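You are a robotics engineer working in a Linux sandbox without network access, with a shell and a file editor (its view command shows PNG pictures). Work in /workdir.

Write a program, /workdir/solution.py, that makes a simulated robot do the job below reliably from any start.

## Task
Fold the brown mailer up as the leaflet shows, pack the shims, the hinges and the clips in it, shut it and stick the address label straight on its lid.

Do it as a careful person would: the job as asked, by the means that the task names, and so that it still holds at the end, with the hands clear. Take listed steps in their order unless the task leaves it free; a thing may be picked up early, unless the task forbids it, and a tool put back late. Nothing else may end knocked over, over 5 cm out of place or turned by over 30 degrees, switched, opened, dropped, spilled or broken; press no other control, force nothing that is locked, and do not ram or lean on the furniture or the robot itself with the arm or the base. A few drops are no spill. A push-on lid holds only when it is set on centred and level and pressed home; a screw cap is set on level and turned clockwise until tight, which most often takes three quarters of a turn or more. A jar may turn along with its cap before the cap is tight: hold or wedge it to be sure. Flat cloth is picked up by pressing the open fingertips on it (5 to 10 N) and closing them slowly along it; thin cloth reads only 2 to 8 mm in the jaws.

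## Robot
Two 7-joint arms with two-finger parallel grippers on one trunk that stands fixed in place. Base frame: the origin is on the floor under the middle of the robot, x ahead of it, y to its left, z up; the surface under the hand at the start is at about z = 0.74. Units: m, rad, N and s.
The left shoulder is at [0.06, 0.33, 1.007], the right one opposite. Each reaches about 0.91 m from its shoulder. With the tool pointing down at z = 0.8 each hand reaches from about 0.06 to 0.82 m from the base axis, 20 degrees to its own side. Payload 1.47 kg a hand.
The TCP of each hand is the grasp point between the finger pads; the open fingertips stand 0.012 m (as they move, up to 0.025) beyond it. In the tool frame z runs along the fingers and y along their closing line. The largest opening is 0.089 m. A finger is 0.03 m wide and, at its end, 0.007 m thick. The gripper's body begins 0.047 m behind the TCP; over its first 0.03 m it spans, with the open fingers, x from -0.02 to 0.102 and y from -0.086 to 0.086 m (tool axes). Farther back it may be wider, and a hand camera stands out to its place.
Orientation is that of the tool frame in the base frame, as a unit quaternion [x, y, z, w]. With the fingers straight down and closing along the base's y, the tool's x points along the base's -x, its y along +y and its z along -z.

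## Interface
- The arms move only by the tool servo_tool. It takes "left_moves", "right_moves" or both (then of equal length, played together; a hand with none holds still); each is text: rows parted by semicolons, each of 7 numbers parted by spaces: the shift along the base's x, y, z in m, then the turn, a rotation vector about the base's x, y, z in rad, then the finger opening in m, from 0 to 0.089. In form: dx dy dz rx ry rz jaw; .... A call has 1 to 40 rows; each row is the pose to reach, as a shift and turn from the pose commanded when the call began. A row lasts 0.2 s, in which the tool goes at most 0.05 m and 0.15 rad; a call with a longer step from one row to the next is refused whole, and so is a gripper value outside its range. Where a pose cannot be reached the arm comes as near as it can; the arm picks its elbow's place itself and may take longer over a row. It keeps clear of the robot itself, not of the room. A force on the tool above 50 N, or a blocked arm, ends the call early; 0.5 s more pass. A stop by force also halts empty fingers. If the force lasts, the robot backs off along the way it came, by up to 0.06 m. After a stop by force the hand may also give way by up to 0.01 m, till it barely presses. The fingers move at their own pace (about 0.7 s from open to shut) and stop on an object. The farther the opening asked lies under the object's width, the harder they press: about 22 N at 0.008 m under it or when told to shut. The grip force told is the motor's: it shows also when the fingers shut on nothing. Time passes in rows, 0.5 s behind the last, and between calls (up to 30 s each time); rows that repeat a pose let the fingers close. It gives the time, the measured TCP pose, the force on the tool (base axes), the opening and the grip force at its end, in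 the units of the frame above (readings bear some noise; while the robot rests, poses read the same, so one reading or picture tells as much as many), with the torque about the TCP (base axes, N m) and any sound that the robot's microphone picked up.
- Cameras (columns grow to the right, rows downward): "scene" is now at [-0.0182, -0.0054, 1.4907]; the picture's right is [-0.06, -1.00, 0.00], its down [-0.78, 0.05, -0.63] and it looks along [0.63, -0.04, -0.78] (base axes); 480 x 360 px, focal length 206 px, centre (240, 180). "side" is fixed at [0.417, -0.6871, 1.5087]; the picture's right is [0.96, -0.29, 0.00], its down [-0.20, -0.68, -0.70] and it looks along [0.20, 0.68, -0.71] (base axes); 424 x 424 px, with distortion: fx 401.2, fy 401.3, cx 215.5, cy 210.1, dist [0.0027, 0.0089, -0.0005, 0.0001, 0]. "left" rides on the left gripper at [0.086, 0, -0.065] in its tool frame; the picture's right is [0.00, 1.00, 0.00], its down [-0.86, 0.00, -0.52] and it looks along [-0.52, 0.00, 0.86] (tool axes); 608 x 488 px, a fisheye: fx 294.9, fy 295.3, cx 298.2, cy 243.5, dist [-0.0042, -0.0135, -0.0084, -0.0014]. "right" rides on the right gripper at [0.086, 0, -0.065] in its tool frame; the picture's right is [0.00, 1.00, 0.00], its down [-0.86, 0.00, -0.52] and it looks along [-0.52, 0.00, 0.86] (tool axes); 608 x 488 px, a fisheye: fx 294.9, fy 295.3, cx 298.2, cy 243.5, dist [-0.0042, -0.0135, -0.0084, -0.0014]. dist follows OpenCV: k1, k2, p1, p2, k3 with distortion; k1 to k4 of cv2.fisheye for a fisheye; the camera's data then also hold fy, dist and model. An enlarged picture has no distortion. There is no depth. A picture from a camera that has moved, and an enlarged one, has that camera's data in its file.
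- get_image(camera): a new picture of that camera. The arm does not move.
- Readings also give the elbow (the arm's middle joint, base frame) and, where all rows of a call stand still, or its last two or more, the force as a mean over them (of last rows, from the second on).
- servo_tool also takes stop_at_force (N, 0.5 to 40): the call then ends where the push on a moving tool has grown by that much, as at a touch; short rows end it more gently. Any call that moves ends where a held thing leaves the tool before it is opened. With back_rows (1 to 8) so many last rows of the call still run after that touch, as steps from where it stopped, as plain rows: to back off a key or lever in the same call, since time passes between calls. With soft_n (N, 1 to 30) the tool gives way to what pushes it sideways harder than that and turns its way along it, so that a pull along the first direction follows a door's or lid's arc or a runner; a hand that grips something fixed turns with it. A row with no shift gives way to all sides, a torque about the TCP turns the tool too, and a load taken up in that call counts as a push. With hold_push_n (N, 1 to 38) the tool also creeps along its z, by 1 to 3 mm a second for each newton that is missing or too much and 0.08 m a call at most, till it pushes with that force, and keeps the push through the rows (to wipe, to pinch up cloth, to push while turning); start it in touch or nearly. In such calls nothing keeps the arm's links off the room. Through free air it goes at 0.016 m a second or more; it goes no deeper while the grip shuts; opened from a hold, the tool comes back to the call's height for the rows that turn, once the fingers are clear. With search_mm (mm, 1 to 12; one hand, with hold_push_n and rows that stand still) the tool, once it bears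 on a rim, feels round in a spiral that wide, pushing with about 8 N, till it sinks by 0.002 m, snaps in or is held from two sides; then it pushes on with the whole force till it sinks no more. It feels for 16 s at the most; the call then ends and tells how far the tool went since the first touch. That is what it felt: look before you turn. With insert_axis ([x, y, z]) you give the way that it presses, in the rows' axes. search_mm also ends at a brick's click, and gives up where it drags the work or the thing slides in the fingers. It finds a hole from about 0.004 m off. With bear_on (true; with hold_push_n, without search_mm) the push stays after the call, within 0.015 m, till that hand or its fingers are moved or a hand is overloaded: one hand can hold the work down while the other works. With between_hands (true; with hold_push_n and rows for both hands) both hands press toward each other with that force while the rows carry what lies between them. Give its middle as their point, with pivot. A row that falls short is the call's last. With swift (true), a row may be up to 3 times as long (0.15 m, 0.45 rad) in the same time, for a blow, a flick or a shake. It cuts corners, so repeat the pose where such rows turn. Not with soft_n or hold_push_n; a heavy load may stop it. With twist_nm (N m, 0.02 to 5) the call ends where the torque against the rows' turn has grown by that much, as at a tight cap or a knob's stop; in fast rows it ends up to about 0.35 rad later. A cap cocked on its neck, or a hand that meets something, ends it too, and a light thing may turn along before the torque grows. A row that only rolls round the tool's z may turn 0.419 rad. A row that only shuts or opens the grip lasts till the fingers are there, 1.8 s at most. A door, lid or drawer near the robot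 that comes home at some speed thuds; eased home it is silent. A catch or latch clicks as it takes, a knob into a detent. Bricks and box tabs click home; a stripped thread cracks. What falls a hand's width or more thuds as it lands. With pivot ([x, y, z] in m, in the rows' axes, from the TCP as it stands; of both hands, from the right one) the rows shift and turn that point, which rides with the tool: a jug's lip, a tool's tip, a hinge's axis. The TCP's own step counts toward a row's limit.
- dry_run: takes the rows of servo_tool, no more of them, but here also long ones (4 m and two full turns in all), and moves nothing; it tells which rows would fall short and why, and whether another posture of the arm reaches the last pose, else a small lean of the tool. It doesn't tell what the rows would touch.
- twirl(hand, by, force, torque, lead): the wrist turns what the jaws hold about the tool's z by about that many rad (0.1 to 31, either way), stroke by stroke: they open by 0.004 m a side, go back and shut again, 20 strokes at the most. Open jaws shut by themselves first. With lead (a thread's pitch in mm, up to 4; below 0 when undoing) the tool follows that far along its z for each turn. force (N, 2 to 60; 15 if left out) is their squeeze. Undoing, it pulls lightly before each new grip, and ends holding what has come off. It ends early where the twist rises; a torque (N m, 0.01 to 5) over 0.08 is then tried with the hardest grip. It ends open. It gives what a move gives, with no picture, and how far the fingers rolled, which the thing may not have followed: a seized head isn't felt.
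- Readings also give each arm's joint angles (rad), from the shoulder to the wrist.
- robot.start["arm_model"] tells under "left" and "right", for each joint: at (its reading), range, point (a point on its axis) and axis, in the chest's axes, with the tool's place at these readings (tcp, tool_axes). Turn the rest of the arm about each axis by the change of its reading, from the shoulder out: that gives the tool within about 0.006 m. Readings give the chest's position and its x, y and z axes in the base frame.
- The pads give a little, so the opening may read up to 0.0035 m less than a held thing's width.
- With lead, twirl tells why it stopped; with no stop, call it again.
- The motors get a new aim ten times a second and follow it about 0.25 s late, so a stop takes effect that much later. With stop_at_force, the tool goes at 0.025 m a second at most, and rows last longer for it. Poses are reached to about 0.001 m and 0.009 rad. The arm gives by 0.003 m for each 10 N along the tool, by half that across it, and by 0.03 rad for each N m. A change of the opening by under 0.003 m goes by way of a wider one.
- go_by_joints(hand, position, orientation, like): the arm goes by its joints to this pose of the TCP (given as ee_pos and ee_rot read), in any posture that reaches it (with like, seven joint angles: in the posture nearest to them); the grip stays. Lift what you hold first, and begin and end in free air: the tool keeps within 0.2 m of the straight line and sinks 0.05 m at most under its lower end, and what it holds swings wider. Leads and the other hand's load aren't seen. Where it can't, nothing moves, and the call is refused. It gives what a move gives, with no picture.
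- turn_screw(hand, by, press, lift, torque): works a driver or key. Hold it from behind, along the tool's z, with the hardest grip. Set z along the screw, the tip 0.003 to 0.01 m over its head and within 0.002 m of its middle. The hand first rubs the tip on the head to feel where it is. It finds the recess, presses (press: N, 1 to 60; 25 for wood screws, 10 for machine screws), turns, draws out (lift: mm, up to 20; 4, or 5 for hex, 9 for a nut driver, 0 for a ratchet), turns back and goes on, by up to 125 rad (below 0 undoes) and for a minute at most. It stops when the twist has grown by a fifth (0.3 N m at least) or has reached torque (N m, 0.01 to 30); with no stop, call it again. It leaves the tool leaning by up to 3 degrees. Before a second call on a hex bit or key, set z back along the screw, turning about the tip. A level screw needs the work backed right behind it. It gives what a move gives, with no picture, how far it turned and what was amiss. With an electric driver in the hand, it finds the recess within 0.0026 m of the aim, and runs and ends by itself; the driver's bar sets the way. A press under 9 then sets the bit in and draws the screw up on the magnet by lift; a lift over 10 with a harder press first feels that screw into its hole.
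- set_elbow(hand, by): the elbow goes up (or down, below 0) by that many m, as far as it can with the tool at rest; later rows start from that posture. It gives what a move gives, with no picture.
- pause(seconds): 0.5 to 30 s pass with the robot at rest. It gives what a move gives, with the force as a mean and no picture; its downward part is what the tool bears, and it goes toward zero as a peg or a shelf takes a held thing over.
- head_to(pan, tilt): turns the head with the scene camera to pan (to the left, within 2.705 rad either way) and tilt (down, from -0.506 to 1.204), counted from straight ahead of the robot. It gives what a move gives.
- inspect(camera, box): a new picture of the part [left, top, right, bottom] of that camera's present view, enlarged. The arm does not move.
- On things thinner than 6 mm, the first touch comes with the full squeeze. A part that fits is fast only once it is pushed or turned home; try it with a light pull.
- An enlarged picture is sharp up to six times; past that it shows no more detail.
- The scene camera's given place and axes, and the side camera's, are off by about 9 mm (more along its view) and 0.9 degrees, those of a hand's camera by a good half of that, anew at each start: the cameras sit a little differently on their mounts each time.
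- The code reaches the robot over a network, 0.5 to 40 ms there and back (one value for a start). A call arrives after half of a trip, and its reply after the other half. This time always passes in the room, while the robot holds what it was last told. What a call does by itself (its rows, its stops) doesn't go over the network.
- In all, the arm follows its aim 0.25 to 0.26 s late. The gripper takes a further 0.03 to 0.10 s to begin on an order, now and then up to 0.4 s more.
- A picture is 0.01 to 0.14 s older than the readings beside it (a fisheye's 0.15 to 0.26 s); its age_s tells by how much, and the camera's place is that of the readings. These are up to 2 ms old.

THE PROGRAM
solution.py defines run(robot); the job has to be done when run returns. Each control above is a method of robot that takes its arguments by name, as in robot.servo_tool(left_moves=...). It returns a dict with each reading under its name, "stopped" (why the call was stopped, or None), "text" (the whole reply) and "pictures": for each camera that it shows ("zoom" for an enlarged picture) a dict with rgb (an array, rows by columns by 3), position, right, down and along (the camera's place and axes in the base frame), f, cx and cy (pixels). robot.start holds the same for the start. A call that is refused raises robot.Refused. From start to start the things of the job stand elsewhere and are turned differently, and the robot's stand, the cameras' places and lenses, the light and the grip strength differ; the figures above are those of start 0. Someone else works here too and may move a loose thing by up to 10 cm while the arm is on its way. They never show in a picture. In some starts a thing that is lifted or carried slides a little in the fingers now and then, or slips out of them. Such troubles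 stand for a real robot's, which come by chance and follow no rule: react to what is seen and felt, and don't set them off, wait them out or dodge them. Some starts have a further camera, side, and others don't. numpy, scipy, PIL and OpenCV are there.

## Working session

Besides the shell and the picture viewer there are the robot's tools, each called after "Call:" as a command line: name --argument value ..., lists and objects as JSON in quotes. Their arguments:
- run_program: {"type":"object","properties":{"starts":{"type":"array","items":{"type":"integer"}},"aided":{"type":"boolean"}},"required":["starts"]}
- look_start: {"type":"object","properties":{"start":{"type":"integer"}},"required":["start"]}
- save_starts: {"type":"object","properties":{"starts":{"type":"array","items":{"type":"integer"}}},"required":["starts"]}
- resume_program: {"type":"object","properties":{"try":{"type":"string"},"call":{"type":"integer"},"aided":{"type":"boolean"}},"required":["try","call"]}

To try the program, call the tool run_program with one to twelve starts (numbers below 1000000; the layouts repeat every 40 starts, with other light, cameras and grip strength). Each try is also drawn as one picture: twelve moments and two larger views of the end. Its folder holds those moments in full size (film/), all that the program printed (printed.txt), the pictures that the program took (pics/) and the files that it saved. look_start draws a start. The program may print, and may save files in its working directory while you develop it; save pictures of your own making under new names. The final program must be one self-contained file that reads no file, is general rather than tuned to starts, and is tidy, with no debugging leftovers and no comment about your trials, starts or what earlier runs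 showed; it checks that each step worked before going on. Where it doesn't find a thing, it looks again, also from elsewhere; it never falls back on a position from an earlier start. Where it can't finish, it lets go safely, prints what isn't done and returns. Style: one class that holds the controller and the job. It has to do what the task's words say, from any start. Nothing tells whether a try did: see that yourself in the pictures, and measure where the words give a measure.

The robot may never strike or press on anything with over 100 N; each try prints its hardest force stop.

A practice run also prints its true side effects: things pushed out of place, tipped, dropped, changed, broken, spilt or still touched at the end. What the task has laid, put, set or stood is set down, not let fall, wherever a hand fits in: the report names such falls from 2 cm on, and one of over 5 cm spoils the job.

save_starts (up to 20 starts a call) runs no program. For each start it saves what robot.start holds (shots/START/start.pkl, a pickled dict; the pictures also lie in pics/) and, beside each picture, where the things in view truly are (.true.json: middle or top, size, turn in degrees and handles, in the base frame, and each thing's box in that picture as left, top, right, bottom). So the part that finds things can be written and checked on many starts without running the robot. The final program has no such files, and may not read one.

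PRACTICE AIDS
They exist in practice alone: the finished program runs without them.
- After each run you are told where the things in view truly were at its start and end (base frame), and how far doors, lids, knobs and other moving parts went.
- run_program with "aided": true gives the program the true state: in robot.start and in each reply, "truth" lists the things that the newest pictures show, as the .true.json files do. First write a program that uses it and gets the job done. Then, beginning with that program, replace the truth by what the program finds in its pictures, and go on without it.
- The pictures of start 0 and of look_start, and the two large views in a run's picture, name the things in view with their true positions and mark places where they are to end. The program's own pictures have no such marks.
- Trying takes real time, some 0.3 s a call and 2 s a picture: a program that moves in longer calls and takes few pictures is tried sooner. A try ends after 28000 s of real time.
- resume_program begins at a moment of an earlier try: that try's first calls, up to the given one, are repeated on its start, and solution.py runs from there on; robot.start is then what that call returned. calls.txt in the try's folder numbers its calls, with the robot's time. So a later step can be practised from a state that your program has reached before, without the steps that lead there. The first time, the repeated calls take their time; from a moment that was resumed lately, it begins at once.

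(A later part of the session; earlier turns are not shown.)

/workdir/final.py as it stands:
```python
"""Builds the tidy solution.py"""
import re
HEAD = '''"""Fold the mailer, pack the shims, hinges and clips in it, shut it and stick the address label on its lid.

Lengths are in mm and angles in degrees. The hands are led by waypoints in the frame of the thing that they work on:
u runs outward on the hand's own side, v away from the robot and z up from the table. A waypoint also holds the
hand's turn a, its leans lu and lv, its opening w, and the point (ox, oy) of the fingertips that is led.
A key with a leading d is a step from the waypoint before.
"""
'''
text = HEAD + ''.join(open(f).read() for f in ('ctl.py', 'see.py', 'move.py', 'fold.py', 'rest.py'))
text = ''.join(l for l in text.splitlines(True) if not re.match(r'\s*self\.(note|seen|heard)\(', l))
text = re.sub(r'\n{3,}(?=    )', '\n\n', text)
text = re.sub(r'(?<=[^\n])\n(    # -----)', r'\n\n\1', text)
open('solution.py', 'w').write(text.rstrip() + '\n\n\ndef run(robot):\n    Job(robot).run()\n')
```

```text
truly, at the end (base frame, m): brown mailer middle [0.49, -0.064, 0.742], turned -98.0 degrees; shims middle [0.508, 0.328, 0.748], turned 180.0 degrees; brown mailer inside top [0.494, -0.064, 0.743], turned -98.0 degrees; hinges middle [0.718, 0.321, 0.748], turned -170.0 degrees; clips middle [0.737, 0.207, 0.748], turned 135.0 degrees; address label middle [0.554, -0.652, 0.815], turned -96.0 degrees; brown mailer right inner wall middle [0.46, -0.274, 0.741], turned to 0.1 degrees (shut 90.0, open 0.0); brown mailer right wall top middle [0.465, -0.236, 0.741], turned to -0.1 degrees (shut 90.0, open 0.0); brown mailer right outer wall middle [0.471, -0.197, 0.741], turned to -0.0 degrees (shut 90.0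, open 0.0); brown mailer left lid wing middle [0.681, 0.024, 0.775], turned to 0.1 degrees (shut 90.0, open 0.0); brown mailer right front ear middle [0.386, -0.17, 0.754], turned to -0.0 degrees (shut 90.0, open 0.0); brown mailer right back ear middle [0.561, -0.195, 0.751], turned to 0.1 degrees (shut 90.0, open 0.0); brown mailer tuck flap middle [0.748, -0.101, 0.798], turned to -0.0 degrees (shut 90.0, open 0.0); brown mailer lid middle [0.665, -0.089, 0.775], turned to -0.2 degrees (shut 90.0, open 0.0); brown mailer left back ear middle [0.595, 0.042, 0.751], turned to 0.1 degrees (shut 90.0, open 0.0); brown mailer right lid wing middle [0.649, -0.201, 0.775], turned to 0.2 degrees (shut 90.0, open 0.0)
truly, parts that move: brown mailer right inner wall turns from 90 (shut) to 0 (open) degrees: 0 at the start, -0.5 to 0.1 on the way, 0.1 at the end; brown mailer right wall top turns from 90 (shut) to 0 (open) degrees: 0 at the start, -0.5 to 0 on the way, -0.1 at the end; brown mailer right outer wall turns from 90 (shut) to 0 (open) degrees: -0 at the start, -0 to 2.4 on the way, -0 at the end; brown mailer right back ear turns from 90 (shut) to 0 (open) degrees: 0 at the start, 0 to 0.1 on the way, 0.1 at the end; brown mailer left inner wall turns from 90 (shut) to 0 (open) degrees: 0 at the start, 0 to 0 on the way, 0 at the end; brown mailer left wall top turns from 90 (shut) to 0 (open) degrees: 0 at the start, 0 to 0 on the way, 0 at the end; brown mailer left front ear turns from 90 (shut) to 0 (open) degrees: -0 at the start, -0 to -0 on the way, 0 at the end; brown mailer right front ear turns from 90 (shut) to 0 (open) degrees: -0 at the start, -0 to -0 on the way, -0 at the end
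FAIL ['fold', 'pack', 'shut', 'label'] the arm does not get where it should

start 41: the program ran to its end; ended at 627 s after 420 calls; force stops 0; side effects: none; picture: runs/083_start41/film.png
truly, at the start (base frame, m): brown mailer middle [0.441, -0.175, 0.741], turned -66.0 degrees; shims middle [0.425, 0.213, 0.748], turned -40.0 degrees; brown mailer inside top [0.445, -0.173, 0.743], turned -66.0 degrees; hinges middle [0.705, 0.104, 0.748], turned -58.0 degrees; clips middle [0.588, 0.237, 0.748], turned -14.0 degrees; address label middle [0.498, -0.496, 0.815], turned -91.0 degrees; brown mailer front wall middle [0.358, -0.212, 0.741], turned to 0.0 degrees (shut 90.0, open 0.0); brown mailer right outer wall middle [0.496, -0.298, 0.741], turned to -0.0 degrees (shut 90.0, open 0.0); brown mailer right front ear middle [0.408, -0.321, 0.741], turned to -0.0 degrees (shut 90.0, open 0.0); brown mailer back wall middle [0.525, -0.137, 0.741], turned to -0.0 degrees (shut 90.0, open 0.0); brown mailer right wall top middle [0.513, -0.334, 0.741], turned to 0.0 degrees (shut 90.0, open 0.0); brown mailer right back ear middle [0.573, -0.247, 0.741], turned to 0.0 degrees (shut 90.0, open 0.0); brown mailer right inner wall middle [0.528, -0.369, 0.741], turned to 0.0 degrees (shut 90.0, open 0.0); brown mailer left front ear middle [0.31, -0.103, 0.741], turned to -0.0 degrees (shut 90.0, open 0.0); brown mailer left outer wall middle [0.386, -0.052, 0.741], turned to -0.0 degrees (shut 90.0, open 0.0); brown mailer left lid wing middle [0.56, 0.003, 0.741], turned to 0.0 degrees (shut 90.0, open 0.0)
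truly, at the end (base frame, m): brown mailer middle [0.501, -0.009, 0.741], turned -90.0 degrees; shims middle [0.503, -0.009, 0.751], turned -90.0 degrees; brown mailer inside top [0.505, -0.009, 0.743], turned -90.0 degrees; hinges middle [0.504, -0.014, 0.767], turned -90.0 degrees; clips middle [0.503, -0.01, 0.783], turned -90.0 degrees; address label middle [0.505, -0.033, 0.818], turned -90.0 degrees; brown mailer left wall top middle [0.501, 0.087, 0.814], turned to 90.1 degrees (shut 90.0, open 0.0); brown mailer left lid wing middle [0.502, 0.079, 0.79], turned to 89.1 degrees (shut 90.0, open 0.0); brown mailer left outer wall middle [0.501, 0.09, 0.778], turned to 89.6 degrees (shut 90.0, open 0.0); brown mailer right wall top middle [0.5, -0.104, 0.814], turned to 84.8 degrees (shut 90.0, open 0.0); brown mailer left inner wall middle [0.501, 0.083, 0.778], turned to 89.4 degrees (shut 90.0, open 0.0); brown mailer left back ear middle [0.532, 0.086, 0.776], turned to 89.5 degrees (shut 90.0, open 0.0); brown mailer left front ear middle [0.47, 0.087, 0.776], turned to 89.5 degrees (shut 90.0, open 0.0); brown mailer right lid wing middle [0.501, -0.096, 0.79], turned to 89.1 degrees (shut 90.0, open 0.0); brown mailer right outer wall middle [0.5, -0.107, 0.778], turned to 89.6 degrees (shut 90.0, open 0.0); brown mailer right inner wall middle [0.5, -0.1, 0.779], turned to 94.6 degrees (shut 90.0, open 0.0)
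truly, parts that move: brown mailer front wall turns from 90 (shut) to 0 (open) degrees: 0 at the start, 0 to 149.6 on the way, 89.2 at the end; brown mailer right outer wall turns from 90 (shut) to 0 (open) degrees: -0 at the start, -0 to 90.3 on the way, 89.6 at the end; brown mailer right front ear turns from 90 (shut) to 0 (open) degrees: -0 at the start, -27.8 to 170.9 on the way, 89.5 at the end; brown mailer back wall turns from 90 (shut) to 0 (open) degrees: -0 at the start, -0 to 148.1 on the way, 89.7 at the end; brown mailer right wall top turns from 90 (shut) to 0 (open) degrees: 0 at the start, -0.5 to 97.4 on the way, 84.8 at the end; brown mailer right back ear turns from 90 (shut) to 0 (open) degrees: 0 at the start, -23 to 164.2 on the way, 89.5 at the end; brown mailer right inner wall turns from 90 (shut) to 0 (open) degrees: 0 at the start, -0.4 to 109.9 on the way, 94.6 at the end; brown mailer left front ear turns from 90 (shut) to 0 (open) degrees: -0 at the start, -11.5 to 172 on the way, 89.5 at the end

start 52: the program ran to its end; ended at 408 s after 287 calls; force stops 0; side effects: parcel left front ear is still touched; parcel left back ear is still touched; parcel right side is still touched; parcel right inner is still touched; picture: runs/083_start52/film.png
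truly, at the start (base frame, m): brown mailer middle [0.557, -0.055, 0.741], turned -177.0 degrees; shims middle [0.524, 0.346, 0.748], turned -174.0 degrees; brown mailer inside top [0.557, -0.059, 0.743], turned -177.0 degrees; hinges middle [0.6, 0.251, 0.748], turned 27.0 degrees; clips middle [0.443, 0.169, 0.748], turned -5.0 degrees; address label middle [0.374, -0.389, 0.815], turned -89.0 degrees; brown mailer right front ear middle [0.432, 0.028, 0.741], turned to -0.0 degrees (shut 90.0, open 0.0); brown mailer right inner wall middle [0.344, -0.067, 0.741], turned to -0.0 degrees (shut 90.0, open 0.0); brown mailer right wall top middle [0.383, -0.064, 0.741], turned to -0.0 degrees (shut 90.0, open 0.0); brown mailer right back ear middle [0.442, -0.152, 0.741], turned to 0.0 degrees (shut 90.0, open 0.0); brown mailer right outer wall middle [0.422, -0.062, 0.741], turned to -0.0 degrees (shut 90.0, open 0.0); brown mailer front wall middle [0.552, 0.036, 0.741], turned to 0.0 degrees (shut 90.0, open 0.0); brown mailer right lid wing middle [0.453, -0.242, 0.741], turned to 0.0 degrees (shut 90.0, open 0.0); brown mailer back wall middle [0.561, -0.147, 0.741], turned to -0.0 degrees (shut 90.0, open 0.0); label feeder middle [0.422, -0.388, 0.777], turned -89.0 degrees; brown mailer lid middle [0.566, -0.236, 0.741], turned to -0.0 degrees (shut 90.0, open 0.0)
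truly, at the end (base frame, m): brown mailer middle [0.504, 0.006, 0.743], turned -91.0 degrees; shims middle [0.525, 0.392, 0.748], turned -180.0 degrees; brown mailer inside top [0.508, 0.006, 0.745], turned -91.0 degrees; hinges middle [0.679, 0.323, 0.748], turned -45.0 degrees; clips middle [0.378, 0.397, 0.748], turned -90.0 degrees; address label middle [0.374, -0.389, 0.815], turned -89.0 degrees; brown mailer right wall top middle [0.502, -0.091, 0.815], turned to 73.8 degrees (shut 90.0, open 0.0); brown mailer left front ear middle [0.477, 0.101, 0.779], turned to 89.9 degrees (shut 90.0, open 0.0); brown mailer left back ear middle [0.537, 0.1, 0.78], turned to 89.8 degrees (shut 90.0, open 0.0); brown mailer right inner wall middle [0.503, -0.053, 0.815], turned to 18.4 degrees (shut 90.0, open 0.0); brown mailer left outer wall middle [0.507, 0.141, 0.746], turned to 0.0 degrees (shut 90.0, open 0.0); brown mailer right outer wall middle [0.502, -0.093, 0.778], turned to 89.1 degrees (shut 90.0, open 0.0); brown mailer right front ear middle [0.473, -0.089, 0.775], turned to 89.5 degrees (shut 90.0, open 0.0); brown mailer right back ear middle [0.533, -0.09, 0.776], turned to 89.4 degrees (shut 90.0, open 0.0); brown mailer right lid wing middle [0.556, -0.111, 0.867], turned to 1.4 degrees (shut 90.0, open 0.0); brown mailer left wall top middle [0.508, 0.18, 0.747], turned to -0.3 degrees (shut 90.0, open 0.0)
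truly, parts that move: brown mailer right front ear turns from 90 (shut) to 0 (open) degrees: -0 at the start, -30.5 to 170.5 on the way, 89.5 at the end; brown mailer right inner wall turns from 90 (shut) to 0 (open) degrees: -0 at the start, -0.4 to 23 on the way, 18.4 at the end; brown mailer right wall top turns from 90 (shut) to 0 (open) degrees: -0 at the start, -0.4 to 73.8 on the way, 73.8 at the end; brown mailer right back ear turns from 90 (shut) to 0 (open) degrees: 0 at the start, -22.6 to 166.1 on the way, 89.4 at the end; brown mailer right outer wall turns from 90 (shut) to 0 (open) degrees: -0 at the start, -0 to 90.2 on the way, 89.1 at the end; brown mailer front wall turns from 90 (shut) to 0 (open) degrees: 0 at the start, -0.1 to 151.4 on the way, 92.4 at the end; brown mailer right lid wing turns from 90 (shut) to 0 (open) degrees: 0 at the start, 0 to 5.8 on the way, 1.4 at the end; brown mailer back wall turns from 90 (shut) to 0 (open) degrees: -0 at the start, -0 to 148 on the way, 90.3 at the end
FAIL ['fold', 'pack', 'shut', 'label'] a side does not fit between the walls

start 49: the program ran to its end; ended at 330 s after 225 calls; force stops 0; side effects: parcel left front ear is still touched; parcel left back ear is still touched; parcel right side is still touched; parcel right inner is still touched; picture: runs/083_start49/film.png
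truly, at the start (base frame, m): brown mailer middle [0.52, -0.072, 0.741], turned -85.0 degrees; shims middle [0.451, 0.306, 0.748], turned -119.0 degrees; brown mailer inside top [0.524, -0.072, 0.743], turned -85.0 degrees; hinges middle [0.624, 0.168, 0.748], turned 75.0 degrees; clips middle [0.644, 0.313, 0.748], turned 78.0 degrees; address label middle [0.488, -0.428, 0.815], turned -65.0 degrees; brown mailer right wall top middle [0.536, -0.246, 0.741], turned to 0.0 degrees (shut 90.0, open 0.0); brown mailer right inner wall middle [0.539, -0.284, 0.741], turned to 0.0 degrees (shut 90.0, open 0.0); brown mailer right outer wall middle [0.532, -0.206, 0.741], turned to -0.0 degrees (shut 90.0, open 0.0); label feeder middle [0.532, -0.408, 0.777], turned -65.0 degrees; brown mailer right back ear middle [0.621, -0.184, 0.741], turned to 0.0 degrees (shut 90.0, open 0.0); brown mailer right front ear middle [0.441, -0.199, 0.741], turned to -0.0 degrees (shut 90.0, open 0.0); brown mailer right lid wing middle [0.711, -0.17, 0.741], turned to 0.0 degrees (shut 90.0, open 0.0); brown mailer left inner wall middle [0.502, 0.139, 0.741], turned to 0.0 degrees (shut 90.0, open 0.0); brown mailer back wall middle [0.612, -0.064, 0.741], turned to -0.0 degrees (shut 90.0, open 0.0); brown mailer left wall top middle [0.505, 0.101, 0.741], turned to 0.0 degrees (shut 90.0, open 0.0)
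truly, at the end (base frame, m): brown mailer middle [0.496, 0.008, 0.744], turned -91.0 degrees; shims middle [0.453, 0.392, 0.748], turned 0.0 degrees; brown mailer inside top [0.5, 0.008, 0.745], turned -91.0 degrees; hinges middle [0.749, 0.375, 0.748], turned 135.0 degrees; clips middle [0.665, 0.333, 0.748], turned 135.0 degrees; address label middle [0.488, -0.428, 0.815], turned -65.0 degrees; brown mailer right wall top middle [0.494, -0.091, 0.814], turned to 77.8 degrees (shut 90.0, open 0.0); brown mailer left front ear middle [0.468, 0.103, 0.78], turned to 89.9 degrees (shut 90.0, open 0.0); brown mailer left back ear middle [0.528, 0.102, 0.78], turned to 89.7 degrees (shut 90.0, open 0.0); brown mailer right inner wall middle [0.495, -0.053, 0.816], turned to 14.6 degrees (shut 90.0, open 0.0); brown mailer left outer wall middle [0.499, 0.143, 0.747], turned to 0.1 degrees (shut 90.0, open 0.0); brown mailer right outer wall middle [0.494, -0.092, 0.778], turned to 87.5 degrees (shut 90.0, open 0.0); brown mailer right front ear middle [0.465, -0.087, 0.775], turned to 89.4 degrees (shut 90.0, open 0.0); brown mailer right back ear middle [0.524, -0.088, 0.776], turned to 89.4 degrees (shut 90.0, open 0.0); brown mailer right lid wing middle [0.548, -0.109, 0.867], turned to -1.5 degrees (shut 90.0, open 0.0); brown mailer left wall top middle [0.499, 0.182, 0.748], turned to -0.4 degrees (shut 90.0, open 0.0)
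truly, parts that move: brown mailer right wall top turns from 90 (shut) to 0 (open) degrees: 0 at the start, -0.4 to 77.8 on the way, 77.8 at the end; brown mailer right inner wall turns from 90 (shut) to 0 (open) degrees: 0 at the start, -0.2 to 18.4 on the way, 14.6 at the end; brown mailer right outer wall turns from 90 (shut) to 0 (open) degrees: -0 at the start, -0 to 90.3 on the way, 87.5 at the end; brown mailer right back ear turns from 90 (shut) to 0 (open) degrees: 0 at the start, -22.4 to 164.2 on the way, 89.4 at the end; brown mailer right front ear turns from 90 (shut) to 0 (open) degrees: -0 at the start, -39.7 to 170.4 on the way, 89.4 at the end; brown mailer right lid wing turns from 90 (shut) to 0 (open) degrees: 0 at the start, -2 to 4.1 on the way, -1.5 at the end; brown mailer left inner wall turns from 90 (shut) to 0 (open) degrees: 0 at the start, -0.1 to 0.5 on the way, 0.3 at the end; brown mailer back wall turns from 90 (shut) to 0 (open) degrees: -0 at the start, -0 to 147.9 on the way, 87.3 at the end
FAIL ['fold', 'pack', 'shut', 'label'] a side does not fit between the walls

start 78: the program crashed; ended at 19 s after 16 calls; force stops 0; side effects: none; picture: runs/083_start78/film.png
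truly, at the start (base frame, m): brown mailer middle [0.526, -0.04, 0.741], turned -42.0 degrees; shims middle [0.52, 0.428, 0.748], turned -48.0 degrees; brown mailer inside top [0.529, -0.037, 0.743], turned -42.0 degrees; hinges middle [0.808, 0.237, 0.748], turned 78.0 degrees; clips middle [0.707, 0.327, 0.748], turned -107.0 degrees; address label middle [0.501, -0.403, 0.815], turned -89.0 degrees; brown mailer front wall middle [0.465, -0.108, 0.741], turned to 0.0 degrees (shut 90.0, open 0.0); brown mailer left front ear middle [0.377, -0.027, 0.741], turned to -0.0 degrees (shut 90.0, open 0.0); brown mailer right front ear middle [0.555, -0.187, 0.741], turned to -0.0 degrees (shut 90.0, open 0.0); brown mailer left outer wall middle [0.426, 0.05, 0.741], turned to -0.0 degrees (shut 90.0, open 0.0); brown mailer right outer wall middle [0.626, -0.13, 0.741], turned to -0.0 degrees (shut 90.0, open 0.0); brown mailer left wall top middle [0.397, 0.076, 0.741], turned to -0.0 degrees (shut 90.0, open 0.0); brown mailer back wall middle [0.587, 0.028, 0.741], turned to -0.0 degrees (shut 90.0, open 0.0); brown mailer right wall top middle [0.655, -0.157, 0.741], turned to 0.0 degrees (shut 90.0, open 0.0); brown mailer left inner wall middle [0.368, 0.102, 0.741], turned to -0.0 degrees (shut 90.0, open 0.0); brown mailer left back ear middle [0.497, 0.107, 0.741], turned to 0.0 degrees (shut 90.0, open 0.0)
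truly, at the end (base frame, m): brown mailer middle [0.526, -0.04, 0.741], turned -42.0 degrees; shims middle [0.52, 0.428, 0.748], turned -48.0 degrees; brown mailer inside top [0.529, -0.037, 0.743], turned -42.0 degrees; hinges middle [0.808, 0.237, 0.748], turned 78.0 degrees; clips middle [0.707, 0.327, 0.748], turned -107.0 degrees; address label middle [0.501, -0.403, 0.815], turned -89.0 degrees
truly, parts that move: brown mailer front wall turns from 90 (shut) to 0 (open) degrees: 0 at the start, 0 to 0 on the way, 0 at the end; brown mailer left front ear turns from 90 (shut) to 0 (open) degrees: -0 at the start, -0 to -0 on the way, -0 at the end; brown mailer right front ear turns from 90 (shut) to 0 (open) degrees: -0 at the start, -0 to -0 on the way, -0 at the end; brown mailer left outer wall turns from 90 (shut) to 0 (open) degrees: -0 at the start, -0 to -0 on the way, -0 at the end; brown mailer right outer wall turns from 90 (shut) to 0 (open) degrees: -0 at the start, -0 to -0 on the way, -0 at the end; brown mailer left wall top turns from 90 (shut) to 0 (open) degrees: -0 at the start, -0 to -0 on the way, -0 at the end; brown mailer back wall turns from 90 (shut) to 0 (open) degrees: -0 at the start, -0 to -0 on the way, -0 at the end; brown mailer right wall top turns from 90 (shut) to 0 (open) degrees: 0 at the start, 0 to 0 on the way, 0 at the end
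FAIL ['fold', 'pack', 'shut', 'label'] I cannot see the blank
Traceback (most recent call last):
  File "solution.py", line 1333, in run
    s.guarded(s.work)
    ~~~~~~~~~^^^^^^^^
  File "solution.py", line 1305, in guarded
    s.dump()
    ~~~~~~^^
  File "solution.py", line 1244, in dump
    pickle.dump(dict(mount=s.mount, grey=s.grey, kept=s.kept, states=s.states, view=view, table=s.table, leaflet=s.leaflet), open('kept.pkl', 'wb'))
                                                                                                ^^^^^^^
AttributeError: 'Dev' object has no attribute 'table'
```

```bash
cd /workdir
F='s/ J\[[^]]*\]//'; for s in 43 47 46; do echo == $s; grep -E 'tuck rest' runs/083_start$s/log.txt | cut -c1-120;  grep -A14 '## close' runs/083_start$s/log.txt | grep -E '^(creased|bent|tuck in|pressed|shut|ajar)' | sed "$F" | sed -E 's/ [LR](liwi|to|in)=[0-9]+//g' | cut -c1-150; done; for s in 44 49 52 41 46; do echo == $s; grep -E '^(bearing|upright|nearly|over|caught|between)' runs/083_start$s/log.txt | head -6 | sed "$F" | cut -c1-140; done
```

```text
== 43
tuck rest t410  b(-1,-3 y0 t0) Rto=81 Rin=99 tuF=79 Rliwi=88 Lliwi=88 li=-45
creased t517 l 25.0 -14.2 133.1 -0 -15 0 F[0,1,1] b(0,-1 y0 t0) li=49 tuF=79
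bent t523 r 5.2 -36.3 107.0 -90 -15 55 F[-1,-1,0] b(0,-1 y0 t0) tuF=122 li=43
tuck in t524 r 5.1 -47.3 87.8 -90 -15 55 F[0,-2,-2] b(0,-1 y0 t0) tuF=116 li=66
pressed t529 l 25.3 -32.1 72.2 -0 -15 0 F[2,-4,12] b(0,-1 y0 t0) li=92 tuF=88
shut t531  b(0,-1 y0 t0) li=75 tuF=102
ajar 0.14 t534  b(0,-1 y0 t0) li=75 tuF=102
== 47
tuck rest t419  b(-1,-2 y0 t0) Rto=86 Rin=95 tuF=79 Rliwi=88 Lliwi=88 li=-45
creased t498 r 25.2 -13.7 131.4 0 -15 -0 F[1,0,0] b(-0,-0 y0 t0) li=51 tuF=78
bent t503 l 2.1 -35.6 105.9 -90 -15 55 F[0,-2,0] b(-0,-0 y0 t0) tuF=122 li=44
tuck in t505 l 2.7 -48.4 88.7 -90 -15 55 F[1,-1,0] b(-0,-0 y0 t0) tuF=112 li=67
pressed t509 r 25.7 -31.1 72.1 0 -15 0 F[2,-5,15] b(-0,-0 y0 t0) li=92 tuF=87
shut t511  b(0,1 y0 t0) li=76 tuF=100
ajar 0.14 t515  b(0,1 y0 t0) li=76 tuF=100
== 46
tuck rest t378  b(-0,-1 y1 t0) Rto=81 Rin=100 tuF=80 Rliwi=89 Lliwi=89 li=-46
creased t454 r 24.4 -13.1 132.3 -0 -15 -0 F[1,1,2] b(1,0 y-0 t0) li=51 tuF=80
bent t459 l 5.0 -35.6 106.9 -90 -15 55 F[1,-2,0] b(1,0 y-0 t0) tuF=120 li=45
tuck in t461 l 4.8 -48.4 88.3 -90 -15 55 F[1,-2,-2] b(1,0 y-0 t0) tuF=110 li=67
pressed t466 r 25.3 -31.7 72.2 -0 -15 0 F[2,-5,13] b(1,0 y-0 t0) li=92 tuF=87
shut t468  b(1,0 y-0 t0) li=74 tuF=102
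ajar 0.18 t472  b(1,0 y-0 t0) li=74 tuF=102
== 44
bearing t313 l 94.4 1.6 19.4 -180 0 6 F[2,-3,10] b(0,3 y-1 t0) F=78 B=77
upright t339 l 96.0 -1.9 6.9 -179 0 7 F[3,0,18] b(-1,1 y1 t0) Rin=6 Rto=16 F=92 Rou=81
nearly square t342 l 94.1 0.8 9.6 -179 0 6 F[0,-1,0] b(1,3 y1 t0) Rin=4 Rto=15 Rou=83
over t343 r 53.3 0.5 84.7 -180 -18 7 F[1,1,2] b(-0,2 y-0 t1) Rto=67 Rin=15
caught t345 r 55.5 1.0 77.4 -180 -16 7 F[1,-1,5] b(-0,3 y1 t0) Rto=69 Rin=23
caught t346 r 53.4 3.7 77.6 -181 -16 7 F[2,-1,4] b(-2,5 y1 t0) Rto=69 Rin=23
== 49
bearing t294 l 95.1 0.6 20.0 -180 -0 6 F[1,-4,13] b(-1,-0 y-1 t0) F=80 B=79
upright t318 l 95.8 -2.6 9.1 -180 0 7 F[3,-1,19] b(-1,-1 y0 t0) Rin=6 Rto=15 F=92 Rou=81
nearly square t320 l 95.3 0.4 12.3 -180 0 6 F[0,0,1] b(-0,1 y0 t0) Rin=5 Rto=15 Rou=82
over t322 r 53.9 0.7 84.9 -180 -18 7 F[2,0,2] b(-1,-0 y-1 t1) Rto=65 Rin=18
caught t324 r 56.2 2.4 77.4 -181 -16 7 F[1,0,4] b(-1,1 y0 t1) Rto=74 Rin=18
caught t325 r 55.0 3.5 77.5 -181 -16 7 F[1,0,2] b(-2,2 y0 t1) Rto=76 Rin=17
== 52
bearing t374 l 95.2 1.0 20.2 -180 -0 7 F[-1,-1,10] b(-0,-0 y0 t0) F=81 B=79
upright t396 l 96.5 -1.7 9.8 -180 0 7 F[5,-1,18] b(-3,-2 y0 t0) Rin=6 Rto=14 F=92 Rou=82
nearly square t399 l 95.5 -0.0 12.7 -180 0 6 F[0,-1,0] b(-1,-1 y0 t1) Rin=4 Rto=12 Rou=84
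over t401 r 54.1 -0.5 82.4 -180 -18 7 F[2,0,2] b(-2,-2 y-1 t1) Rto=68 Rin=18
caught t402 r 53.9 0.8 77.4 -180 -17 7 F[1,-1,6] b(-2,-1 y0 t0) Rto=69 Rin=23
caught t404 r 53.6 2.8 77.5 -180 -16 7 F[0,-2,3] b(-3,0 y0 t1) Rto=69 Rin=22
== 41
bearing t336 l 94.1 0.6 17.3 -180 -0 6 F[2,-4,10] b(1,1 y0 t0) F=77 B=79
upright t359 l 96.3 -1.7 5.5 -180 -0 7 F[3,0,21] b(-2,-1 y-0 t0) Rin=6 Rliwi=-5 Rto=13 Rou=81 B=92
nearly square t361 l 94.1 -0.0 8.0 -180 -0 6 F[1,0,0] b(0,-0 y-0 t1) Rin=8 Rto=14 Rliwi=-5 Rou=82
over t363 r 52.1 0.8 85.4 -180 -18 7 F[2,0,1] b(0,-1 y-1 t1) Rto=57 Rin=26
between t364 r 55.4 -0.5 53.5 -180 -10 7 F[1,0,1] b(0,-1 y-1 t1) Rto=74 Rin=50
over t398 l 55.0 0.2 83.7 -180 -18 7 F[1,0,1] b(1,-0 y-0 t0) Rin=94 Lto=70 Lin=12 Rto=87
== 46
bearing t250 l 94.1 0.2 19.2 -180 -0 6 F[2,-4,10] b(0,0 y0 t0) F=80 B=79
upright t273 l 96.4 -2.5 8.2 -180 0 7 F[4,-4,21] b(-2,-1 y0 t0) Rin=6 Rto=17 F=92 Rou=81
nearly square t276 l 95.3 -0.7 10.9 -180 -0 6 F[0,0,0] b(-1,-0 y0 t1) Rin=5 Rto=16 Rou=82
over t278 r 54.8 -0.6 83.2 -180 -18 7 F[1,0,2] b(-1,-1 y-1 t1) Rto=65 Rin=19
caught t279 r 56.2 0.4 75.9 -181 -16 7 F[0,1,2] b(-1,-0 y-1 t0) Rto=74 Rin=21
between t281 r 54.4 0.3 52.7 -180 -10 7 F[0,-1,2] b(-1,-0 y0 t1) Rin=31
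```

```bash
cd /workdir && tail -14 runs/083_start43/log.txt | grep -v '^FAIL' | cut -c1-200 | uniq | head -9;  tail -2 runs/083_start43/log.txt | cut -c1-130; echo; tail -13 runs/083_start75/log.txt | cut -c1-210 | sed -n '1,4p;10,13p'; cat runs/083_start78/log.txt | cut -c1-150; ls runs/083_start78/pics | grep png | tr '\n' ' '
```

```text
   ! ['right hand out of reach, approached as far as the arm can: r']  ow 1 (row 1: joint 1, 6 at its end (1 is at the shoulder); short by 0.01 m and 0.087 rad)
   ! ['right hand out of reach, approached as far as the arm can: r']  ow 1 (row 1: joint 1, 6 at its end (1 is at the shoulder); short by 0.011 m and 0.087 rad)
['guarded:1302', 'work:1202', 'f:1326', 'stick_label:1067', 'take_label:1051', 'go:1276', 'go:225', 'play:271'] RuntimeError('the arm does not get where it should')
FAIL t559 l 578.3 -336.2 201.3 35 -0 0 F[0,0,0] J[-0.1,1.1,0.2] b(-356,-183 y35 t0) label [0, 1, 75] y-0 t0
FAIL t559 r 54.1 -44.1 158.0 19 -61 24 F[-1,0,0] J[-1.5,-1.7,1.7] b(-356,-183 y35 t0) label [0, 1, 75] y-0 t0

press t162 r 209.9 0.1 5.9 90 -15 1 F[1,-3,28] J[0.7,0.5,1.1] b(0,0 y0 t0)
   see strips 0.83 [490, -64, -98] err 1.3 1.4 -0.3
## raise_backl call 130
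   ! ['left hand out of reach, approached as far as the arm can: ro']  w 5 (row 5: the arm is stretched; short by 0.01 m and 0.035 rad)
   ! ['left hand out of reach, approached as far as the arm can: ro']  w 1 (row 1: the arm is stretched; short by 0.019 m and 0.017 rad)
['guarded:1302', 'work:1197', 'f:1326', 'fold_walls:1123', 'f:1326', 'raise_back:751', 'go:1276', 'go:225', 'play:271'] RuntimeError('the arm does not get where it should')
FAIL t174 l 126.4 241.2 70.4 -91 -49 0 F[0,0,0] J[0.7,1.4,-1.7] b(2,-1 y0 t0)
FAIL t174 r 211.4 -0.4 5.8 90 -15 1 F[0,-2,27] J[0.7,0.5,1.1] b(2,-1 y0 t0)
   see blank 0.58 [526, -40, -42] err 22.4 14.3 0.0
   see blank 0.57 [526, -40, -42] err 22.5 14.3 0.0
   see blank 0.58 [526, -40, -42] err 22.3 14.1 0.0
['guarded:1302', 'work:1195', 'settle_in:627', 'find:591'] RuntimeError('I cannot see the blank')
FAIL t19 l 540.4 201.3 297.6 0 0 -0 F[0,0,0] J[-0.4,1.6,-0.4] b(40,526 y48 t0)
FAIL t19 r 539.9 200.2 297.9 -0 0 -0 F[0,0,0] J[-0.2,1.5,-0.8] b(40,526 y48 t0)
000_left.png 000_right.png 000_scene.png 000_side.png 006_scene.png 007_zoom.png 011_scene.png 012_zoom.png 017_scene.png 018_zoom.png 
```

```bash
cd /workdir && wc -l ctl.py see.py move.py fold.py rest.py dev.py e4.py final.py && cat ctl.py
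```

```text
  298 ctl.py
  217 see.py
  125 move.py
  240 fold.py
  342 rest.py
  106 dev.py
    5 e4.py
   15 final.py
 1348 total
import contextlib
import itertools
import re

import cv2
import numpy as np
from scipy.optimize import least_squares
from scipy.spatial.transform import Rotation as Rot

L, R = -1, 1
NAME = {L: 'left', R: 'right'}
TABLE = 740.0
SHOULDER = {L: np.array([60, 330]), R: np.array([60, -330])}
REACH = 715
KEYS = ('u', 'v', 'z', 'a', 'lu', 'lv', 'w', 'ox', 'oy')
D = dict

# Outline of the flat blank, anticlockwise: u runs along the box, v toward its lid, from the middle of its floor.
HALF = [(0, -117), (7.5, -120), (10.5, -127.3), (94.8, -127.3), (94.8, -125.3), (121, -123.8), (146, -109.5), (146, -56.8), (170.2, -56.8),
        (177, -52.6), (247.1, -50), (247.1, -39), (249.4, -37), (249.4, -21), (247.1, -19), (247.1, 19), (249.4, 21), (249.4, 37),
        (247.1, 39), (247.1, 50), (177, 52.6), (170.2, 56.8), (146, 56.8), (146, 109.5), (121, 123.8), (94.8, 125.3), (96, 131.5),
        (106.5, 135), (117, 141), (135, 157), (149.7, 176), (149.7, 206.5), (87, 229), (82.3, 235.2), (82.3, 279), (79.7, 290),
        (71.7, 298.3), (60.5, 301)]
BLANK = np.array(HALF + [(-u, v) for u, v in HALF[::-1]])
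OUTLINE = D(blank=BLANK, strips=BLANK[abs(BLANK[:, 1]) < 57])
# The room that the hands need round the blank while they fold it.
ZONE = np.array([(-280, -150), (280, -150), (325, -60), (325, 60), (280, 150), (170, 235), (95, 315), (-95, 315), (-215, 290),
                 (-215, 215), (-280, 150), (-325, 60), (-325, -60)])
NOTCH = np.array([154, 72.3])
PACKETS = ('shims', 'hinges', 'clips')
# Length, width, and the heights of foot and top over the table.
SIZE = D(blank=(0, 0, 0, 3), strips=(0, 0, 0, 3), tray=(199.6, 114, 0, 75), box=(199.6, 114, 0, 75), label=(90, 70, 75, 75.5),
         clips=(95, 52, 0, 16), hinges=(100, 50, 0, 16), shims=(110, 54, 0, 16))
# The parts of the half-folded mailer's outline that stand out against the table.
PART = D(strips=lambda u, v: abs(u) > 150, tray=lambda u, v: v < 30)
# log(red / green) and log(blue / green), counted from the grey of the table.
HUE = D(card=(0.19, -0.29), clips=(-0.25, 0.27), hinges=(0.45, -0.1), shims=(-0.25, -0.22))
CELL = 4
GRID = np.stack(np.meshgrid(np.arange(160, 1160, CELL), np.arange(-1000, 1000, CELL), indexing='ij'), -1).astype(float)


def sind(a):
    return np.sin(np.radians(a))


def cosd(a):
    return np.cos(np.radians(a))


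def turned(x=0, y=0, z=0):
    """Rotation matrix of a rotation vector in degrees."""
    return Rot.from_rotvec(np.radians([x, y, z])).as_matrix()


def between(a, b):
    """Rotation vector (rad) that takes orientation a to b."""
    return Rot.from_matrix(b @ a.T).as_rotvec()


def wrap(a, low=-180, span=360):
    return (a - low) % span + low


def steps(a, b, size):
    return np.linspace(a, b, int(np.ceil(abs(b - a) / size)) + 1)


def tip_length(w):
    """How far the fingertips stand beyond the TCP at opening w."""
    return np.sqrt(55 ** 2 - (w / 2 - 9) ** 2) - 30


def oblong(length, width):
    return np.array([(-1, -1), (1, -1), (1, 1), (-1, 1)]) * (length / 2, width / 2)


def outline(thing):
    return OUTLINE.get(thing, oblong(*SIZE[thing][:2]))


def placed(points, place):
    """Points (u, v) of something that lies at (x, y, yaw), in the base frame."""
    return np.asarray(points) @ turned(z=place[2])[:2, :2].T + place[:2]


def standing(place):
    """Origin and axes of something that stands on the table at (x, y, yaw)."""
    return np.array([place[0], place[1], TABLE]), turned(z=place[2])


def drawn(polygons, shape=GRID.shape[:2], corner=GRID[0, 0]):
    """The cells of the table's map that these polygons cover."""
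    cells = np.zeros(shape, np.uint8)
    for polygon in polygons:
        cv2.fillPoly(cells, [np.int32(np.round((polygon - corner)[:, ::-1] / CELL * 16))], 1, shift=4)
    return cells


def grown(cells, by):
    return cv2.dilate(np.uint8(cells), cv2.getStructuringElement(cv2.MORPH_ELLIPSE, (2 * round(by / CELL) + 1,) * 2))


def clearance(cells):
    """Distance of every cell of the map from the nearest of these cells."""
    return CELL * cv2.distanceTransform(np.uint8(cells == 0), cv2.DIST_L2, 5)


def lookup(cells, points):
    index = np.clip(np.round((points - GRID[0, 0]) / CELL).astype(int), 0, np.array(cells.shape) - 1)
    return cells[index[..., 0], index[..., 1]]


def largest(cells):
    """The convex hull of the largest patch on the map."""
    rims = cv2.findContours(cv2.morphologyEx(np.uint8(cells), cv2.MORPH_OPEN, np.ones((3, 3))), cv2.RETR_EXTERNAL, cv2.CHAIN_APPROX_SIMPLE)[0]
    return cv2.convexHull(max(rims, key=cv2.contourArea))[:, 0, ::-1] * CELL + GRID[0, 0]


def apart(a, b):
    """How far two places differ, in mm; a degree counts as 2 mm."""
    return np.hypot(np.linalg.norm(a[:2] - b[:2]), 2 * wrap(a[2] - b[2], -90, 180))


def tries(trouble, count=3):
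    """Loop a few times; a loop that is not left by then ends the job."""
    yield from range(count)
    raise RuntimeError(trouble)


def sampled(image, pixels, outside=np.nan):
    pixels = np.float32(pixels - 0.5)
    return cv2.remap(image, pixels[..., 0], pixels[..., 1], cv2.INTER_LINEAR, borderValue=(outside,) * 3)


class Job:
    def __init__(self, robot):
        self.robot = robot
        self.last = robot.start
        self.cmd = {h: self.pose(h) for h in NAME}
        self.jaw = {h: float(np.clip(self.width(h), 0, 89)) for h in NAME}
        self.offset = {h: (0, 0) for h in NAME}
        self.pressing = {}
        self.clicks = 0
        self.load = None
        self.todo = ['fold', 'pack', 'shut', 'label']
        self.mount = {camera: np.zeros(6) for camera in ('scene', *NAME.values())}
        self.grey = {}
        self.at = {}
        self.frame((0, 0, -90))

    # ------------------------------------------------------------ controller

    def pose(self, h):
        return (1000 * np.array(self.last[NAME[h] + '_ee_pos']),
                Rot.from_quat(self.last[NAME[h] + '_ee_rot']).as_matrix())

    def width(self, h):
        return 1000 * self.last[NAME[h] + '_gripper_width']

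    def force(self, h):
        """Force on the tool in the hand's own u, v, z."""
        f = self.last.get(NAME[h] + '_mean force', self.last[NAME[h] + '_ft_force'])
        return self.axes.T @ np.array(f) * [h, 1, 1]

    def frame(self, place):
        """Count waypoints from this (x, y, yaw) on the table."""
        self.place = np.array(place, float)
        self.origin, self.axes = standing(place)

    def point(self, u, v, z):
        return self.origin + self.axes @ [u, v, z]

    def tool(self, h, p):
        u, v, z, a, lu, lv, w, ox, oy = p
        rot = self.axes @ turned(lv, -h * lu) @ turned(z=-90 - h * a) @ np.diag([-1., 1, -1])
        return self.point(h * u, v, z) - rot @ [ox, h * oy, tip_length(w)], rot

    def waypoint(self, h, pose, w, offset):
        """The inverse of tool."""
        rot = self.axes.T @ pose[1]
        axis = np.cross([0, 0, -1], rot[:, 2])
        size = np.linalg.norm(axis)
        lean = np.degrees(axis / max(size, 1e-9) * np.arctan2(size, -rot[2, 2]))
        x = turned(*-lean) @ rot[:, 0]
        a = wrap(np.degrees(np.arctan2(h * x[0], x[1])), -205 + h * wrap(self.place[2] + 90))
        q = self.axes.T @ (pose[0] - self.origin) + rot @ [offset[0], h * offset[1], tip_length(w)]
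        return np.array([h * q[0], q[1], q[2], a, -h * lean[1], lean[0], w, *offset])

    def tip(self, h):
        return self.waypoint(h, self.pose(h), self.width(h), self.offset[h])

    def legs(self, h, ways):
        now, out = self.waypoint(h, self.cmd[h], self.jaw[h], self.offset[h]), []
        for way in ways:
            a = now.copy()
            a[7:] = way.get('ox', now[7]), way.get('oy', now[8])
            a[:3] = self.waypoint(h, self.tool(h, now), now[6], a[7:])[:3]
            now = np.array([way.get(k, a[i]) + way.get('d' + k, 0) for i, k in enumerate(KEYS)], float)
            out.append((a, now))
        self.offset[h] = tuple(now[7:])
        return out

    def go(self, moves, speed=45, turn=8, rest=0, **options):
        """Run each hand through its waypoints, at so many mm and degrees a row at most."""
        moves = {h: [m] if isinstance(m, dict) else list(m) for h, m in moves.items()}
        count = max(map(len, moves.values()))
        legs = {h: self.legs(h, m + [{}] * (count - len(m))) for h, m in moves.items()}
        rows, jaw = {h: [] for h in legs}, dict(self.jaw)
        for k in range(count):
            n = 1
            for h in legs:
                a, b = legs[h][k]
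                poses = [self.tool(h, a + (b - a) * t) for t in np.linspace(0, 1, 9)]
                for p, q in zip(poses, poses[1:]):
                    n = max(n, 8 * np.linalg.norm(q[0] - p[0]) / speed,
                            8 * np.degrees(np.linalg.norm(between(p[1], q[1]))) / turn)
            n = int(np.ceil(n - 1e-3))
            for h in legs:
                a, b = legs[h][k]
                for i in range(1, n + 1):
                    p = a + (b - a) * i / n
                    if i == n or min(abs(p[6] - jaw[h]), abs(p[6] - b[6])) >= 3.2:
                        jaw[h] = p[6]
                    rows[h].append((*self.tool(h, p), jaw[h]))
        return self.play({h: r + r[-1:] * rest for h, r in rows.items()}, **options)

    def play(self, rows, **options):
        """Send absolute rows (position, orientation, opening) to the servo.
        False if they end early, at a touch that was asked for or because the load has slipped out."""
        stalls = 0
        while any(rows.values()):
            gap = int(max(max(np.linalg.norm(r[0][0] - self.cmd[h][0]) / 48,
                              np.linalg.norm(between(self.cmd[h][1], r[0][1])) / 0.146) for h, r in rows.items()))
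            for h, r in rows.items():
                p, rot = self.cmd[h]
                turn = np.degrees(between(rot, r[0][1]))
                r[:0] = [(p + (r[0][0] - p) * t, turned(*turn * t) @ rot, r[0][2])
                         for t in np.arange(1, gap + 1) / (gap + 1)]
            n = 0
            while n < 40 and all(n < len(r) and np.linalg.norm(between(self.cmd[h][1], r[n][1])) < 2.9
                                 for h, r in rows.items()):
                n += 1
            text = {NAME[h] + '_moves': '; '.join(
                ' '.join('%.5f' % x for x in [*(p - self.cmd[h][0]) / 1000, *between(self.cmd[h][1], rot), w / 1000])
                for p, rot, w in r[:n]) for h, r in rows.items()}
            self.last = self.robot.servo_tool(**text, **options)
            why, lines = self.last['stopped'] or '', self.last['text'].split('\n')
            short = ''.join(line for line in lines if 'out of reach' in line)
            if why or short:
                row = re.search(r'row (\d+)', why or short)
                n = min(n, int(row.group(1))) if row else n
            self.heard(why, short)
            self.clicks += sum(line.count('click') for line in lines if line.startswith('heard'))
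            for h, r in rows.items():
                free = np.linalg.norm(self.force(h)) < 1.8 and n == len(r)
                self.cmd[h] = self.pose(h) if why or short or free else r[n - 1][:2]
                self.jaw[h] = r[n - 1][2]
            holder = [h for h in self.pressing if h not in rows and NAME[h] + ' hand' in why]
            if self.load and not self.holds(self.load):
                self.load = None
                return False
            if holder:
                self.press_again(holder[0])
            elif why and 'stop_at_force' in options:
                return False
            elif why and 'held thing' not in why:
                raise RuntimeError('a move was cut short: ' + why)
            far = any(float(m) + 0.1 * float(rad) > 0.02 for m, rad in re.findall(r'short by ([\d.]+) m and ([\d.]+) rad', short))
            stalls += bool(why or short) * (1 if why or far else 0.25)
            if stalls > 6:
                raise RuntimeError('the arm does not get where it should')
            rows = {h: r[n - bool(why or far):] for h, r in rows.items()}
        return True

    def swing(self, h, position, rot, like):
        """Go to a pose by the joints, in the posture nearest to the one given."""
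        self.last = self.robot.go_by_joints(hand=NAME[h], position=(np.array(position) / 1000).tolist(),
                                            orientation=Rot.from_matrix(rot).as_quat().tolist(), like=like)
        self.cmd[h] = self.pose(h)

    def aside(self, hands=(L, R), x=300):
        """Raise the hands and take them out of the scene camera's view."""
        self.frame((0, 0, -90))
        for h in hands:
            if np.linalg.norm(self.pose(h)[0] - (x, -540 * h, 1050)) > 25:
                self.rise(h, 230)
                try:
                    self.swing(h, (x, -540 * h, 1050), np.diag([1., -1, -1]), [-0.6 * h, 0, 0, 1.6, 0, 1.6, -0.6 * h])
                except self.robot.Refused:
                    self.go({h: D(u=540, v=x, z=295, a=-120, lu=0, lv=0, ox=0, oy=0)})

    def rise(self, h, z):
        """Lift the hand to at least that height; a far-stretched one comes nearer as it rises."""
        at = self.tip(h)
        if at[2] < z:
            inward = SHOULDER[h] - self.pose(h)[0][:2]
            back = inward @ self.axes[:2, :2] * max(0, 1 - 670 / np.linalg.norm(inward)) * (z > 120)
            self.go({h: [D(z=max(at[2], min(z, 120))), D(z=z, du=h * back[0], dv=back[1])]})
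```

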